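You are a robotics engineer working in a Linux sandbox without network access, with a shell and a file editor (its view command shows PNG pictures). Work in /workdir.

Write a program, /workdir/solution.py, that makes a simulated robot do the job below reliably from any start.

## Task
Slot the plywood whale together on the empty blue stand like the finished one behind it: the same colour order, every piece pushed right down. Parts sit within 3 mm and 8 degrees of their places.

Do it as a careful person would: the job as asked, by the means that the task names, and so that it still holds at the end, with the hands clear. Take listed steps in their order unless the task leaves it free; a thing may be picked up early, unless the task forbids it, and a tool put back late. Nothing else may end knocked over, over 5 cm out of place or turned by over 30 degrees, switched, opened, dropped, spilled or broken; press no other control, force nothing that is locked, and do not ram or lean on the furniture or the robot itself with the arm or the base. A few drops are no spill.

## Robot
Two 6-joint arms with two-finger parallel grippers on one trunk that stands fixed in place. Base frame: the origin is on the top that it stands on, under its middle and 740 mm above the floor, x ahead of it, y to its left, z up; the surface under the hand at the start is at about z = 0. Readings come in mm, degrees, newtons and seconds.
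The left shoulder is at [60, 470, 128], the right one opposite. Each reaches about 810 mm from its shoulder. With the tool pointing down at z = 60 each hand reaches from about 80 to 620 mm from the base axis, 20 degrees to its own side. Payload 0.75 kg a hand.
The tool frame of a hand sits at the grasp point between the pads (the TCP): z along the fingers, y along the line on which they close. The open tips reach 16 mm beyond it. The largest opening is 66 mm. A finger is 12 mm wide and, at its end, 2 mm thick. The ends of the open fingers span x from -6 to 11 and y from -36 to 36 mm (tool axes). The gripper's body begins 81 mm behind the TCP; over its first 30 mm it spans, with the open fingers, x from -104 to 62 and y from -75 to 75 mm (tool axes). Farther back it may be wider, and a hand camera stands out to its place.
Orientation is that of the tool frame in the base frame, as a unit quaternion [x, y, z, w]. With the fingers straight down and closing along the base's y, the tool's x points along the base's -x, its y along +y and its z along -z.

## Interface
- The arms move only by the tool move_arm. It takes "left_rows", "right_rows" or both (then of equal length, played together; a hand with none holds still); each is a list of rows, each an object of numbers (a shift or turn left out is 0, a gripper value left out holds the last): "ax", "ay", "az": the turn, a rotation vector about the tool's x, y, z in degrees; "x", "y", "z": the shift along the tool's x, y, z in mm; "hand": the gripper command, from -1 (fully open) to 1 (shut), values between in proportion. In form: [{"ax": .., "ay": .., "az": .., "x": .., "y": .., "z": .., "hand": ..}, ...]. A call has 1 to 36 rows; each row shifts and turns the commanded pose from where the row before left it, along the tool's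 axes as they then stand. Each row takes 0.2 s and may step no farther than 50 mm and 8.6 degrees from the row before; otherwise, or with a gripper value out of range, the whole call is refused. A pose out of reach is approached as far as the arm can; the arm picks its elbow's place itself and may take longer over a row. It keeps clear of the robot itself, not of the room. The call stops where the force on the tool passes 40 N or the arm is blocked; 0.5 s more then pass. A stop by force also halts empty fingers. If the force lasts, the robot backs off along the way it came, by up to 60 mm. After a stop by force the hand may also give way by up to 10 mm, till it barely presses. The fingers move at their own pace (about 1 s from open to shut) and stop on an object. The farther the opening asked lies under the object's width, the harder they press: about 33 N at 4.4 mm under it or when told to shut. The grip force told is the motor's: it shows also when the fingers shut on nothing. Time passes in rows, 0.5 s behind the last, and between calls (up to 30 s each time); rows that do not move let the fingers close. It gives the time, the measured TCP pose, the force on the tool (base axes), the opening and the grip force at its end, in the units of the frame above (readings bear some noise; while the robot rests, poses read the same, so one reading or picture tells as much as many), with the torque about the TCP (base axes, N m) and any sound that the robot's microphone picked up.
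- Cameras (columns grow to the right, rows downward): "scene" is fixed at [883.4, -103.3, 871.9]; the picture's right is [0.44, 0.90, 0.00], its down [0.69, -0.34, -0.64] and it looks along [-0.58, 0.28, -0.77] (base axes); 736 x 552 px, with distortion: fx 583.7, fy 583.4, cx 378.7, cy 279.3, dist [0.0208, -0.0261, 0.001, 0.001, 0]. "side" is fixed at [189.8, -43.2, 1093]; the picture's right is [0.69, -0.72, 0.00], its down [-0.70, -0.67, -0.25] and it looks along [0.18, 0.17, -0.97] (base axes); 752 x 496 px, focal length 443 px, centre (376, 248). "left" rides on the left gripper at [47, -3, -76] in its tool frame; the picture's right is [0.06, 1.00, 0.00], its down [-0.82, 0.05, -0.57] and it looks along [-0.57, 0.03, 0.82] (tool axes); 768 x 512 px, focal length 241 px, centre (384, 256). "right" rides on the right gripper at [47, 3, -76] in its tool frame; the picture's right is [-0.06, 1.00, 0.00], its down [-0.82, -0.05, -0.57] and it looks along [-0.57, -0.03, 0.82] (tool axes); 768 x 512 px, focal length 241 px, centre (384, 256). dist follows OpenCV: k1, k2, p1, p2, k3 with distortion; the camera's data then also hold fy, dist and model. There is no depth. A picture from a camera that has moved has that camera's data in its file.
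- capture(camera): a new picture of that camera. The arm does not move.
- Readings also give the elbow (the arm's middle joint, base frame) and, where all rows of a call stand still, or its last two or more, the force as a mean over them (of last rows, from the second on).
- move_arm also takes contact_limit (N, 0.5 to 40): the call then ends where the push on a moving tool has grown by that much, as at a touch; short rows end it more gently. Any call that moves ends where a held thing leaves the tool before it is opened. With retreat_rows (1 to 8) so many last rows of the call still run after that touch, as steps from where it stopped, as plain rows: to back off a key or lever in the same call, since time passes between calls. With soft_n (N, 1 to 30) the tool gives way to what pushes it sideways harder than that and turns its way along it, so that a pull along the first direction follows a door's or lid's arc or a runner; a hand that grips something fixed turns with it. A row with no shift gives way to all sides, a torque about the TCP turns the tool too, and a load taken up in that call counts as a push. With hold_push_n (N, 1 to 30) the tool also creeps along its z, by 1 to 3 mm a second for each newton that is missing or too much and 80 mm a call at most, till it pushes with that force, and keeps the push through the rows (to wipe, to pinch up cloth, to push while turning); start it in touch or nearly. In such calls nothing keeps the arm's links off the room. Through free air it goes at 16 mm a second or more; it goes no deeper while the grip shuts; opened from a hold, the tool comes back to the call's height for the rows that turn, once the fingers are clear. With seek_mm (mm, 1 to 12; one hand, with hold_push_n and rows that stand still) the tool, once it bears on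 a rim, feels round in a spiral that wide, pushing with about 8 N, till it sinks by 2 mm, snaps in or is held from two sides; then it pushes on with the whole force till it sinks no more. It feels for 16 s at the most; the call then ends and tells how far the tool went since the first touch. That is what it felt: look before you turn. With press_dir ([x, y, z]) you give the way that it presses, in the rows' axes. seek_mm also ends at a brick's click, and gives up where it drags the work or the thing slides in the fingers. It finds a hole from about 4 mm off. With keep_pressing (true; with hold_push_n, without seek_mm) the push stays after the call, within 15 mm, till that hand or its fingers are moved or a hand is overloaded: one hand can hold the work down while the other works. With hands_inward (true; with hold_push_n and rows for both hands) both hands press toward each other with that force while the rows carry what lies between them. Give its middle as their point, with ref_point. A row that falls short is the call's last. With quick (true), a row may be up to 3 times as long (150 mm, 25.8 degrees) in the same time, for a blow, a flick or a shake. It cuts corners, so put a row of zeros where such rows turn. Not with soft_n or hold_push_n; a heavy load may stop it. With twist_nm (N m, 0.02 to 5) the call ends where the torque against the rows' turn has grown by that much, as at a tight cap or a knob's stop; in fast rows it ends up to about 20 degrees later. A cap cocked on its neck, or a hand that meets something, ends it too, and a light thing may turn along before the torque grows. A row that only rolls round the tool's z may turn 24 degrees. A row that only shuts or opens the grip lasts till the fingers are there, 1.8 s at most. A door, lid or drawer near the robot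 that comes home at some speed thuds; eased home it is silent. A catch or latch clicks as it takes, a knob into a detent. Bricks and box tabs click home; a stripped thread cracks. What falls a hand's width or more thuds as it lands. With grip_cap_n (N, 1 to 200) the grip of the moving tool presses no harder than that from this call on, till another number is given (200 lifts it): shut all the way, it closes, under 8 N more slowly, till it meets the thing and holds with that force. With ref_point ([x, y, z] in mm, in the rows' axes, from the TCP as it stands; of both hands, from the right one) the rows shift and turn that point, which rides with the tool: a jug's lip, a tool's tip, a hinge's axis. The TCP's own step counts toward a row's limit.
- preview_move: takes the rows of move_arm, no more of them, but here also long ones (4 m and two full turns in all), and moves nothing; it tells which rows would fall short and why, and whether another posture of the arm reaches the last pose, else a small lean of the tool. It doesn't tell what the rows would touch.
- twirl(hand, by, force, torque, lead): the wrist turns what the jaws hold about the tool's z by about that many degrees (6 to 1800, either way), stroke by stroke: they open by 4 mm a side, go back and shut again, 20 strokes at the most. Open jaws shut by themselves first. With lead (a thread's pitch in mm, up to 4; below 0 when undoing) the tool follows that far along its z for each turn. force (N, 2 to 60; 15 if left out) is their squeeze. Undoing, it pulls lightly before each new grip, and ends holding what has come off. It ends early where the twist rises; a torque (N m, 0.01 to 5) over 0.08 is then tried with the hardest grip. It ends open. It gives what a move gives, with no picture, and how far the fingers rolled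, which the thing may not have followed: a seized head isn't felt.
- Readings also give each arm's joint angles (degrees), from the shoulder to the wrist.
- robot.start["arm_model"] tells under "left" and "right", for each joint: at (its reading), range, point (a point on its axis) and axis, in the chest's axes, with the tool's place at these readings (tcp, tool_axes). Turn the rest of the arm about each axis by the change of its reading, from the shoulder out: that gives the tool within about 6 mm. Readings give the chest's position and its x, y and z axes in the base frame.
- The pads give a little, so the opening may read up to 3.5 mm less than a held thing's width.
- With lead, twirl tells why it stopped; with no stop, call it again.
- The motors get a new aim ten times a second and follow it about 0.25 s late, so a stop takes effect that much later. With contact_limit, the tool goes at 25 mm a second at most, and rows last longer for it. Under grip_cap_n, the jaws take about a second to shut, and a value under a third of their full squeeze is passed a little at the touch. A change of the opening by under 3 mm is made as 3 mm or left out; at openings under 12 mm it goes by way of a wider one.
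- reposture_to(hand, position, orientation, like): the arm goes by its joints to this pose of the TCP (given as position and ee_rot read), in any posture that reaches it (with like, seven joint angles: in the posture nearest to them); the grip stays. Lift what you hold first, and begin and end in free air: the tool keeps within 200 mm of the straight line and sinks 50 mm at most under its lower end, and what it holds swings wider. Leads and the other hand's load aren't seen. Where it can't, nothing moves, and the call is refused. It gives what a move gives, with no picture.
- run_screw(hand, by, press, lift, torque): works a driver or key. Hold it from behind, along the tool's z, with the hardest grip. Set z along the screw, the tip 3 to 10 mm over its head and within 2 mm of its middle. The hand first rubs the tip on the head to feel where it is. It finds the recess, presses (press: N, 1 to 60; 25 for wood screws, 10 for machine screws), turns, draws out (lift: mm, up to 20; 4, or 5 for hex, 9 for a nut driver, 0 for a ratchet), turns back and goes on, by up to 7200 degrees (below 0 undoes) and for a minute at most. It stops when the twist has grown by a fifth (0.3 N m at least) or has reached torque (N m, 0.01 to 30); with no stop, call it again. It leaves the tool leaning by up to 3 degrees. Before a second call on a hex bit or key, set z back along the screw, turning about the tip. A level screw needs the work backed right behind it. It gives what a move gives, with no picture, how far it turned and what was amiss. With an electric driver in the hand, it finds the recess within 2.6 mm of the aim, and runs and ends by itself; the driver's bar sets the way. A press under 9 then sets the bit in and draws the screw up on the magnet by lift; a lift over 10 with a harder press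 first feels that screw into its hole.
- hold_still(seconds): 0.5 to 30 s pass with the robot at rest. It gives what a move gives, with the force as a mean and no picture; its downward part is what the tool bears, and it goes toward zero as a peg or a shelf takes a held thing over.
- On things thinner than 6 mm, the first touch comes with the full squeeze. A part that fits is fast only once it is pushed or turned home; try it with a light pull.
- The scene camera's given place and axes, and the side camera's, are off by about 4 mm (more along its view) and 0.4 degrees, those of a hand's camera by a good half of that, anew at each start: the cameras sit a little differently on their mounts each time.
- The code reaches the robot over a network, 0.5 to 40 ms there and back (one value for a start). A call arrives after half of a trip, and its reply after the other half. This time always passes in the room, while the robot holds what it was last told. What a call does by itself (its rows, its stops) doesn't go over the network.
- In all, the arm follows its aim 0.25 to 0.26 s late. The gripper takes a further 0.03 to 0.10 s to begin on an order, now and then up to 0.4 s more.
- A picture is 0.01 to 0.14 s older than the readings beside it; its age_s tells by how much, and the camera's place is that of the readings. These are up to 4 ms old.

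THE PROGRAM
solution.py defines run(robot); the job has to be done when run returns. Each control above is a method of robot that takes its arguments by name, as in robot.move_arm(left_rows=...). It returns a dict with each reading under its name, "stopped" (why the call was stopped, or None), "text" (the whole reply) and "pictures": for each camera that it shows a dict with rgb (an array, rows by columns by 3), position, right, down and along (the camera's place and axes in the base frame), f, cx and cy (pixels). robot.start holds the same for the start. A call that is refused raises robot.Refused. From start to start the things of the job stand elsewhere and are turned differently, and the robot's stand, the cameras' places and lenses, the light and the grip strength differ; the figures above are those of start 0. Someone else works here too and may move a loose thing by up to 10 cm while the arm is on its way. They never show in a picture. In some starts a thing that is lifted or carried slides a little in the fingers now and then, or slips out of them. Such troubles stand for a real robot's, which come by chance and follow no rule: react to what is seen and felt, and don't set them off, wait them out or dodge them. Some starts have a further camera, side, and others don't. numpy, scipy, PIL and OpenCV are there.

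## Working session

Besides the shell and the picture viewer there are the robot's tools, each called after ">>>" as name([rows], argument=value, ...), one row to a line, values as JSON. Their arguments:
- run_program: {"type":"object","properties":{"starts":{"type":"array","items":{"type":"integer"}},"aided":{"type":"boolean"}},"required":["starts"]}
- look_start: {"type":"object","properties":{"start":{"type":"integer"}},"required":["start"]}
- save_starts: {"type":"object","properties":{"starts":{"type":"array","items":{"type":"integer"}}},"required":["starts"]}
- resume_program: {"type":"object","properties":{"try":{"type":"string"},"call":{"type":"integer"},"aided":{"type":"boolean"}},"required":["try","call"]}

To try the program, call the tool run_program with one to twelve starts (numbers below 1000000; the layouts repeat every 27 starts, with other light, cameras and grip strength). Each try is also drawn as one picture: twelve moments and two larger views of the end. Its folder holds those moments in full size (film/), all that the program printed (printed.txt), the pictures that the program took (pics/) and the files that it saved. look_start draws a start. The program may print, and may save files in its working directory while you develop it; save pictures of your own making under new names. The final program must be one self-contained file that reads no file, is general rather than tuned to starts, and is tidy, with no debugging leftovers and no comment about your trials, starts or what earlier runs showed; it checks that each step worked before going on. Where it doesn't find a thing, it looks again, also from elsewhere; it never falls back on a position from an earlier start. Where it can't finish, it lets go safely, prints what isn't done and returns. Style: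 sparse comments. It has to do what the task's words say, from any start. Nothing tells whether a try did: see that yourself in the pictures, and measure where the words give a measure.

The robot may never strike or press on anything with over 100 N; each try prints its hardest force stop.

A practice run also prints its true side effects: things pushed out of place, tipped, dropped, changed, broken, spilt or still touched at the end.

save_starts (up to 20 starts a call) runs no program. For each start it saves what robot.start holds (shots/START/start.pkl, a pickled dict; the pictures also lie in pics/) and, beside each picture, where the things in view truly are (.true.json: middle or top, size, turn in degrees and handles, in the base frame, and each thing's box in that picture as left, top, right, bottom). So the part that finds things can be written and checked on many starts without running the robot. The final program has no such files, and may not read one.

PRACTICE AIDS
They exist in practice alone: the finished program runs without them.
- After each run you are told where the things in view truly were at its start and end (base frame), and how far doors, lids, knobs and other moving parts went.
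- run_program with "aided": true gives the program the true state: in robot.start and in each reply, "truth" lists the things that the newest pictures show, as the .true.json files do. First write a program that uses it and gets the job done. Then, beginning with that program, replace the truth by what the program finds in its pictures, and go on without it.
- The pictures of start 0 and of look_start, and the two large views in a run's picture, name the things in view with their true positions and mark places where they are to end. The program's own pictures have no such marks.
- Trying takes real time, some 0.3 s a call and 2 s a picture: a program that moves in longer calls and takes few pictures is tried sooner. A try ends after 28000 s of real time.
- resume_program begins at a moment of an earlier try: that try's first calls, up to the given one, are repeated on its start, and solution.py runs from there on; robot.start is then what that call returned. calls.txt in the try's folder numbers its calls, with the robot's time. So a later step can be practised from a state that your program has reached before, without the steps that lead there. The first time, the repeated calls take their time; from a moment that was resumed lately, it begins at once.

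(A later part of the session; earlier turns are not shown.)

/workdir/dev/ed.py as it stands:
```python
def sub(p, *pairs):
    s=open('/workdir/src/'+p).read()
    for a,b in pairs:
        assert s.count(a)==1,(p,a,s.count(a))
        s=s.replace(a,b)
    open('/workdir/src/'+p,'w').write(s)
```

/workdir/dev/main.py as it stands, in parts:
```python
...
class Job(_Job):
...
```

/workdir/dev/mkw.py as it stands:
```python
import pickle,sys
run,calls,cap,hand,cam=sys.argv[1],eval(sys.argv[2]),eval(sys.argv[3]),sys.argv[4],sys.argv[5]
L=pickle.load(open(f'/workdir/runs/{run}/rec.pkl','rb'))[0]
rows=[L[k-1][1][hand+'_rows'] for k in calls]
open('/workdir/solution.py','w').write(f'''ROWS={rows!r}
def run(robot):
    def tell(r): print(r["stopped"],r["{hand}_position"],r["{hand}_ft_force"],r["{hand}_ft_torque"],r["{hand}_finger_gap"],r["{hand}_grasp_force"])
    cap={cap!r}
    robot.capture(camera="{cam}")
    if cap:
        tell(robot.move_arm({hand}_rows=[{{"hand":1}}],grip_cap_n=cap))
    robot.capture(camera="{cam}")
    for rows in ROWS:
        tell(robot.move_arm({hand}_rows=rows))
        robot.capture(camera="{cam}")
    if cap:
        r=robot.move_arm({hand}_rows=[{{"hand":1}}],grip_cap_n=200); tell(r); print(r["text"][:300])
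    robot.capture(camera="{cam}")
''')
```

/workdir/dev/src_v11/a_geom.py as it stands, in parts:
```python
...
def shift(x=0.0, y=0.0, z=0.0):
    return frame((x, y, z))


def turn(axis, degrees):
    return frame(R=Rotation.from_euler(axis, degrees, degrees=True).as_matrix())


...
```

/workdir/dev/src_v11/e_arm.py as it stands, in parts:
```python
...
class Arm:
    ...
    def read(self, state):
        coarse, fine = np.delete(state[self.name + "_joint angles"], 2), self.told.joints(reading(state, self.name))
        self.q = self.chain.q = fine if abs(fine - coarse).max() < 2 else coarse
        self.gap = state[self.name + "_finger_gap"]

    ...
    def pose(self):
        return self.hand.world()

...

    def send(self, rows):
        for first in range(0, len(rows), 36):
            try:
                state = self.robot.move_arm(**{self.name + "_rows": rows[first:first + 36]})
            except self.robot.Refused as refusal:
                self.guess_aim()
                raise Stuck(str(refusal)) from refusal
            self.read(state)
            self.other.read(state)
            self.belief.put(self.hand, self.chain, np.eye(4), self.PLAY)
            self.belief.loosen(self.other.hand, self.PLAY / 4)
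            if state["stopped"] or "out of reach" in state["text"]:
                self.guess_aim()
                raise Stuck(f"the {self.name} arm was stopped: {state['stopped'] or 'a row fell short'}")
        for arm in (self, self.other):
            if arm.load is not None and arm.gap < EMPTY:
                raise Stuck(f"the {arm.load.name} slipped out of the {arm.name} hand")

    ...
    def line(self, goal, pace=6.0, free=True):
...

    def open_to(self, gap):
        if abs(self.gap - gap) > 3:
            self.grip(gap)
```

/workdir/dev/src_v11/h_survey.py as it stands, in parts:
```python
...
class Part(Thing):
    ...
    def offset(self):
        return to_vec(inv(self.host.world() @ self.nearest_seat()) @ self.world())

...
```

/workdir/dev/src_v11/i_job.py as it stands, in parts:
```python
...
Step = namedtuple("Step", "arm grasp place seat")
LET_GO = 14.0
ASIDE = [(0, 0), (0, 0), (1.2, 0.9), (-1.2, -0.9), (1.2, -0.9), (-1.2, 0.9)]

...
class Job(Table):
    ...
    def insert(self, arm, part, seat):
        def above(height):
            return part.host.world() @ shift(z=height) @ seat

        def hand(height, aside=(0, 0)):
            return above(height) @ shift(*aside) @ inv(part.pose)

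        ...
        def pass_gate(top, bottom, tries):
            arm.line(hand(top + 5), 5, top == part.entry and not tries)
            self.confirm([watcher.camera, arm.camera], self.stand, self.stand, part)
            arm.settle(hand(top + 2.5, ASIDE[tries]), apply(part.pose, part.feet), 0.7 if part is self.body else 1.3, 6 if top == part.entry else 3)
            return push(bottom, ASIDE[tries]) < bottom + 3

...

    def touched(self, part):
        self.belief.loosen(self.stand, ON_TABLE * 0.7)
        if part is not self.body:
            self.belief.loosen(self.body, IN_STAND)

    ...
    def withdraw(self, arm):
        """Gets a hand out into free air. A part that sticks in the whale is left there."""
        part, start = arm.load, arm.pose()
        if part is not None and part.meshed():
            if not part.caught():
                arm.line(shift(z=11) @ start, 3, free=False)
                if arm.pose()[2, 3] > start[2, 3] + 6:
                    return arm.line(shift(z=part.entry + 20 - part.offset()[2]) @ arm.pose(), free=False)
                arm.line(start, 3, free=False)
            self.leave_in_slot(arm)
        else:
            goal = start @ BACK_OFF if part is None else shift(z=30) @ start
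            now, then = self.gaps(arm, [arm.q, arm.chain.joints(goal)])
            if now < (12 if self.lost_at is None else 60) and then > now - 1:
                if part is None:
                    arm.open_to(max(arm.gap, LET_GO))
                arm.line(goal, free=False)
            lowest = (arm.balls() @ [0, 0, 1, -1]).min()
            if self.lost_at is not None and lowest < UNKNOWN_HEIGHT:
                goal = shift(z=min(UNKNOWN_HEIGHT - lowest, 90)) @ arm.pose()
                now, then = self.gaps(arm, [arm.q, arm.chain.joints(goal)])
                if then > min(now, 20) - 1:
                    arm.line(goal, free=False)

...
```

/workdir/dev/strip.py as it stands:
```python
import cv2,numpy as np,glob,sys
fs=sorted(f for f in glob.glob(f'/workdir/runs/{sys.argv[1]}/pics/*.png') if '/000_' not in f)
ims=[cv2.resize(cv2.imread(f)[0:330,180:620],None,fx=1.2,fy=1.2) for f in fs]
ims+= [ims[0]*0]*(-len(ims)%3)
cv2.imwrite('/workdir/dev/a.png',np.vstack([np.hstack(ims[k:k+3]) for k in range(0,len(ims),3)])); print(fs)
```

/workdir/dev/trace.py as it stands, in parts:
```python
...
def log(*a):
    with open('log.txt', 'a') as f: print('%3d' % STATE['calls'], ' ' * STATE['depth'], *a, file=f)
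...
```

View /workdir/dev/a.png

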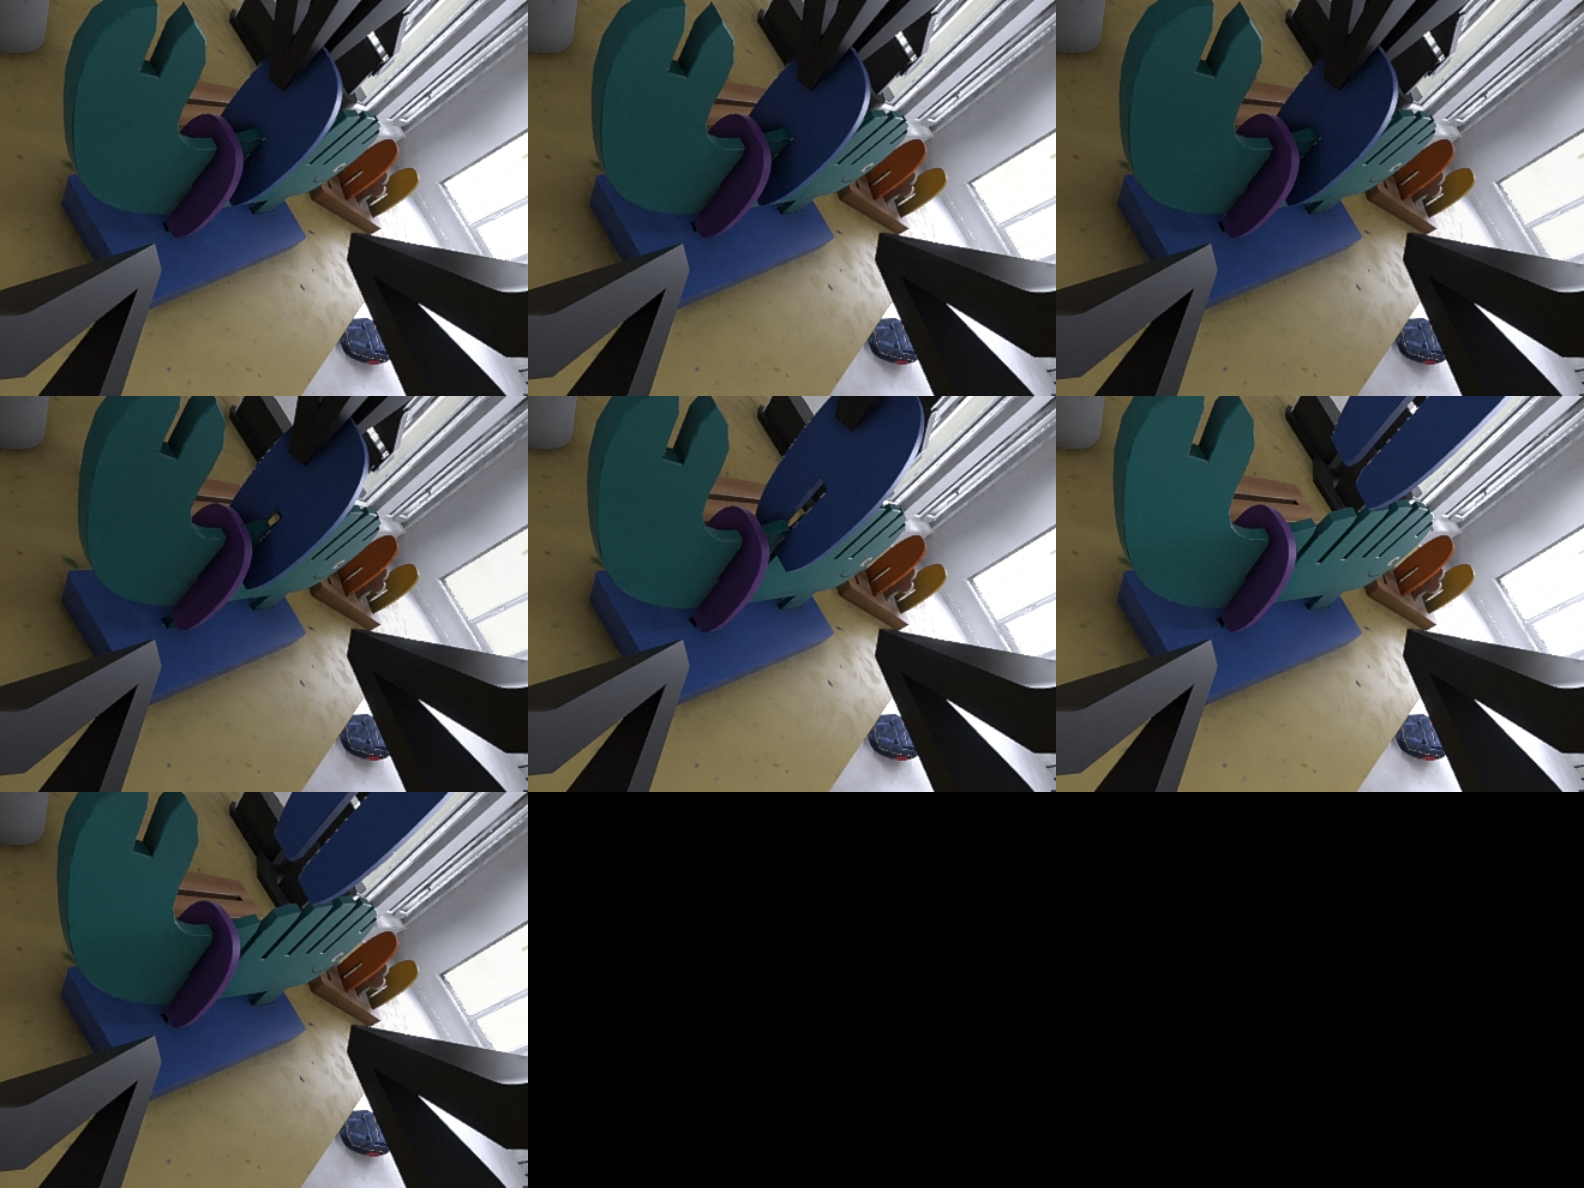

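```bash
cd /workdir && python3 dev/mkw.py 028_start40506 "[179,184,185]" 2 left right
```

```text
(no output)
```

>>> resume_program(try="028_start40506", call=178)

```text
start 40506: the program ran to its end; ended at 440 s after 11 calls; force stops 0; side effects: whale blue is still touched; picture: runs/031_start40506/film.png
truly, at the start (base frame, mm): blue whale stand middle [219.0, 80.0, 12.0], turned -94.0 degrees; whale body middle [93.0, 173.0, 78.0], turned 92.0 degrees; red whale rib middle [106.0, -151.0, 61.0], turned 71.0 degrees; orange whale rib middle [228.0, 387.0, 60.0], turned 54.0 degrees; yellow whale rib middle [277.0, 456.0, 58.0], turned 54.0 degrees; green whale rib middle [78.0, -230.0, 54.0], turned 71.0 degrees; blue whale rib middle [203.0, 353.0, 48.0], turned 54.0 degrees; purple whale rib middle [120.0, -111.0, 43.0], turned 71.0 degrees; whale tail middle [92.0, -191.0, 43.0], turned 71.0 degrees; whale spout middle [252.0, 421.0, 43.0], turned 54.0 degrees; grooved block middle [240.0, 404.0, 11.0], turned 54.0 degrees
truly, at the end (base frame, mm): blue whale stand middle [218.0, 81.0, 12.0], turned -94.0 degrees; whale body middle [217.0, 71.0, 78.0], turned -94.0 degrees; red whale rib middle [106.0, -151.0, 61.0], turned 71.0 degrees; orange whale rib middle [228.0, 387.0, 60.0], turned 54.0 degrees; yellow whale rib middle [277.0, 456.0, 58.0], turned 54.0 degrees; green whale rib middle [78.0, -230.0, 54.0], turned 71.0 degrees; blue whale rib middle [216.0, 32.0, 180.0], turned 86.0 degrees; purple whale rib middle [213.0, 7.0, 77.0], turned 86.0 degrees; whale tail middle [92.0, -191.0, 43.0], turned 71.0 degrees; whale spout middle [252.0, 421.0, 43.0], turned 54.0 degrees; grooved block middle [99.0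, -171.0, 11.0], turned 71.0 degrees; grooved rail middle [93.0, 157.0, 11.0], turned 92.0 degrees; finished whale model middle [-152.0, -65.0, 92.0], turned 75.0 degrees; grooved block middle [240.0, 404.0, 11.0], turned 54.0 degrees
None [211.1, 38.3, 148.0] [-0.3, 5.5, 1.4] [-0.14, -0.06, -0.07] 5.7 3.7
None [212.5, 39.2, 160.7] [1.3, -3.4, 1.1] [0.1, -0.03, 0.01] 5.7 4.3
None [210.8, 38.7, 173.2] [-0.3, 2.3, -2.0] [-0.18, -0.07, -0.04] 5.7 4.4
None [208.6, 39.8, 213.2] [-1.0, 5.2, -4.1] [-0.16, -0.12, -0.02] 5.7 3.6
None [209.4, 39.1, 213.4] [0.8, -5.1, 1.1] [0.16, 0.09, 0.01] 4.9 33.2
clock: 440.3
left_position: [209.4, 39.1, 213.4]
left_ee_rot: [0.02, 0.993, 0.006, 0.113]
left_ft_force: [0.8, -5.1, 1.1]
left_mean force: [0.2, -1.08, -1.04]
left_ft_torque: [0.16, 0.09, 0.01]
left_finger_gap: 4.9
left_grasp_force: 33.2
left_joint angles: [76.4, 17.1, 0.0, 70.8, -12.6, 89.5, 73.9]
```

```bash
cd /workdir && python3 dev/strip.py 031_start40506; grep -n "def move_arm" -A30 dev/mock.py | head -60
```

```text
['/workdir/runs/031_start40506/pics/216_right.png', '/workdir/runs/031_start40506/pics/217_right.png', '/workdir/runs/031_start40506/pics/219_right.png', '/workdir/runs/031_start40506/pics/221_right.png', '/workdir/runs/031_start40506/pics/223_right.png', '/workdir/runs/031_start40506/pics/225_right.png', '/workdir/runs/031_start40506/pics/227_right.png']
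9:    def move_arm(s,**k):
10-        s.r=dict(s.r); s.calls+=1
11-        for h in ('left','right'):
12-            T=frame(s.r[h+'_position'],Rotation.from_quat(s.r[h+'_ee_rot']).as_matrix()); rows=k.get(h+'_rows') or []; assert len(rows)<=36
13-            for r in rows:
14-                v=np.array([r.get(a,0) for a in ('x','y','z','ax','ay','az')],float); assert np.linalg.norm(v[:3])<=50 and np.linalg.norm(v[3:])<=8.6,v
15-                T=T@from_vec(v); s.rows+=1
16-                if 'hand' in r: s.r[h+'_finger_gap']=max(33*(1-r['hand']),4.5)
17-            s.r[h+'_position']=T[:3,3]; s.r[h+'_ee_rot']=Rotation.from_matrix(T[:3,:3]).as_quat(); s.r[h+"_joint angles"]=np.insert(Chain(np.array([60,470 if h=="left" else -470,128.])).joints(T),2,0)
18-        return s.r
19-    def reposture_to(s,hand,position,orientation,like):
20-        s.r=dict(s.r); s.r[hand+'_position']=position; s.r[hand+'_ee_rot']=orientation; s.r[hand+'_joint angles']=like; return s.r
21-    def hold_still(s,seconds): return s.r
22-    def capture(s,camera): s.pics+=1; return {'pictures':{camera:s.start['pictures'][camera]}}
23-def from_truth(job,*a,**k):
24-    if job.scene: return
25-    B=job.belief; blocks=list(job.blocks)
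26-    for t in m.truth:
27-        n=t['name']; P=on_table(*t['centre'][:2],t['yaw'])
28-        x=job.stand if 'stand' in n else job.rail if 'rail' in n else blocks.pop() if 'block' in n else job.model if 'model' in n else None
29-        if x: B.put(x,None,P,ON_TABLE*2); job.scene+=[x]+(job.model_parts if x is job.model else [])
30-    body=next(t for t in m.truth if 'body' in t['name'])
31-    if job.rail not in job.scene: B.put(job.rail,None,on_table(*body['centre'][:2],body['yaw'])@shift(-16),ON_TABLE); job.scene.append(job.rail)
32-    if job.model not in job.scene: B.put(job.model,None,on_table(0,-230,90) if job.stand.pose[0,3]>200 else on_table(440,0,90),ON_TABLE); job.scene+=[job.model]+job.model_parts
33-    print('mock missing',[x.name for x in job.missing(job.holders)],len(m.truth))
34-    for t in m.truth:
35-        n=t['name']; P=on_table(*t['centre'][:2],t['yaw'])
36-        part=next((p for p in job.parts if p.name.split()[0] in n and ('rib' in n)==('rib' in p.name)),None)
37-        if part is None: continue
38-        P=P@(shift(-16,0,8) if part is job.body else turn('z',-90)@shift(z=8))
39-        h=min([job.rail]+job.blocks,key=lambda x:np.linalg.norm(x.pose[:2,3]-P[:2,3]))
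```

View /workdir/dev/a.png

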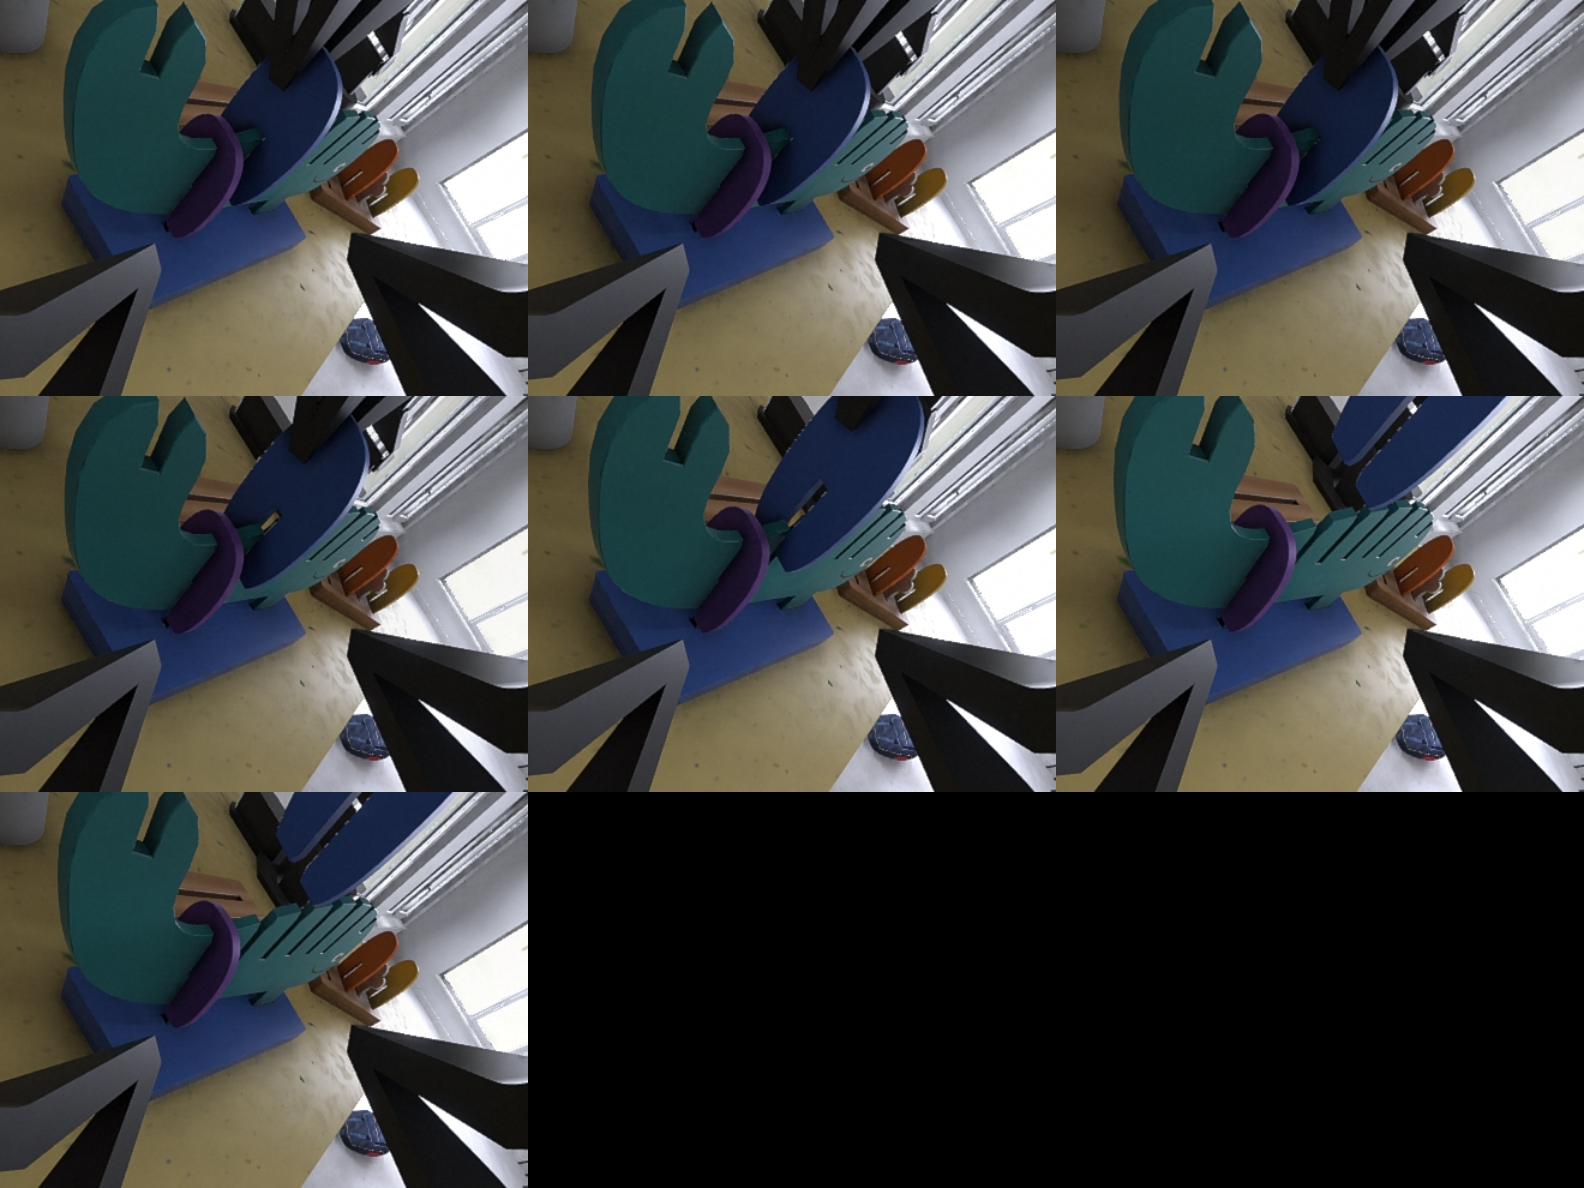

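```bash
cd /workdir && python3 - <<'EOF'
import sys; sys.path.insert(0,'dev')
from ed import sub
sub('e_arm.py',
("    def send(self, rows):\n","    def send(self, rows, **options):\n"),
("""rows[first:first + 36]})""","""rows[first:first + 36]}, **options)"""),
("""    def open_to(self, gap):""","""    def squeeze(self, newtons):
        self.send([{"hand": 1.0}], grip_cap_n=newtons)

    def open_to(self, gap):"""))
sub('i_job.py',
("LET_GO = 14.0\n","LET_GO, LIGHT_GRIP, FULL_GRIP = 14.0, 2, 200\n"),
("""            arm.line(hand(top + 5), 5, top == part.entry and not tries)
""","""            if tries or part.offset()[2] < top:
                self.draw_up(arm, hand(top + 5))
            else:
                arm.line(hand(top + 5), 5, top == part.entry)
"""),
("""    def touched(self, part):""","""    def draw_up(self, arm, goal):
        \"\"\"A piece is held so lightly that it turns in the fingers rather than wedge and take the whale along.\"\"\"
        try:
            arm.squeeze(FULL_GRIP if arm.load is self.body else LIGHT_GRIP)
            arm.line(goal, 4, free=False)
        finally:
            arm.squeeze(FULL_GRIP)

    def touched(self, part):"""),
("""                arm.line(shift(z=11) @ start, 3, free=False)
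""","""                self.draw_up(arm, shift(z=11) @ start)
"""),
("""                    return arm.line(shift(z=part.entry + 20 - part.offset()[2]) @ arm.pose(), free=False)
""","""                    return self.draw_up(arm, shift(z=part.entry + 20 - part.offset()[2]) @ arm.pose())
"""))
EOF
diff -r src dev/src_v11; cat dev/build.sh dev/main.py dev/watchdog.py
```

```text
diff -r src/e_arm.py dev/src_v11/e_arm.py
265c265
<     def send(self, rows, **options):
---
>     def send(self, rows):
268c268
<                 state = self.robot.move_arm(**{self.name + "_rows": rows[first:first + 36]}, **options)
---
>                 state = self.robot.move_arm(**{self.name + "_rows": rows[first:first + 36]})
350,352d349
< 
<     def squeeze(self, newtons):
<         self.send([{"hand": 1.0}], grip_cap_n=newtons)
diff -r src/i_job.py dev/src_v11/i_job.py
6c6
< LET_GO, LIGHT_GRIP, FULL_GRIP = 14.0, 2, 200
---
> LET_GO = 14.0
200,203c200
<             if tries or part.offset()[2] < top:
<                 self.draw_up(arm, hand(top + 5))
<             else:
<                 arm.line(hand(top + 5), 5, top == part.entry)
---
>             arm.line(hand(top + 5), 5, top == part.entry and not tries)
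223,230d219
<     def draw_up(self, arm, goal):
<         """A piece is held so lightly that it turns in the fingers rather than wedge and take the whale along."""
<         try:
<             arm.squeeze(FULL_GRIP if arm.load is self.body else LIGHT_GRIP)
<             arm.line(goal, 4, free=False)
<         finally:
<             arm.squeeze(FULL_GRIP)
< 
260c249
<                 self.draw_up(arm, shift(z=11) @ start)
---
>                 arm.line(shift(z=11) @ start, 3, free=False)
262c251
<                     return self.draw_up(arm, shift(z=part.entry + 20 - part.offset()[2]) @ arm.pose())
---
>                     return arm.line(shift(z=part.entry + 20 - part.offset()[2]) @ arm.pose(), free=False)
#!/bin/bash
# build.sh seconds files...
cd /workdir; T=$1; shift; cat "$@" dev/watchdog.py | sed "s/WATCHDOG/$T/" > solution.py; python3 -m py_compile solution.py && wc -l solution.py; grep -n "while " solution.py
true


_plain, _Job = run, Job
class Job(_Job):
    def __init__(s, robot):
        super().__init__(robot); STATE['job'] = s
def run(robot):
    install()
    try: _plain(Recorder(robot))
    except Exception: log(traceback.format_exc()); print(traceback.format_exc())
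    finish(STATE['job'])


import faulthandler, sys
_run = run
def run(robot):
    faulthandler.dump_traceback_later(WATCHDOG, exit=True, file=sys.__stderr__)
    try:
        _run(robot)
    finally:
        faulthandler.cancel_dump_traceback_later()
```

```bash
cd /workdir && cat > dev/stress.py <<'EOF'


ASIDE[0] = (1.0, 3.5)
_draw = Job.draw_up
def _stress_draw(self, arm, goal):
    global LIGHT_GRIP
    LIGHT_GRIP = 200 if (self.parts.index(arm.load) + int(abs(self.robot.start['left_ft_force'][0]) * 10)) % 3 == 0 else 2
    log('DRAW', arm.load.name, LIGHT_GRIP)
    _draw(self, arm, goal)
Job.draw_up = _stress_draw
EOF
dev/build.sh 5000 src/[a-i]_*.py dev/trace.py dev/stress.py dev/main.py && python3 - <<'EOF'
s=open('/workdir/solution.py').read()
a='return above(height) @ shift(*aside) @ inv(part.pose)'
assert a in s
s=s.replace(a,'return above(height) @ shift(*aside) @ turn("y", 3 * (aside is ASIDE[0] and part is not self.body)) @ inv(part.pose)')
open('/workdir/solution.py','w').write(s)
EOF
timeout 280 python3 dev/mock.py 5 --blind | tail -3
```

```text
2101 solution.py
4:and cameras are off their readings. One hand carries a part while the other's camera watches it go in.
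1610:    """Builds the whale: one hand holds a part while the other's camera watches it go in."""
The whale is finished.
real 19 cpu 24 calls 273
calls 273 rows 3051 pics 141 time 19.13331961631775
```

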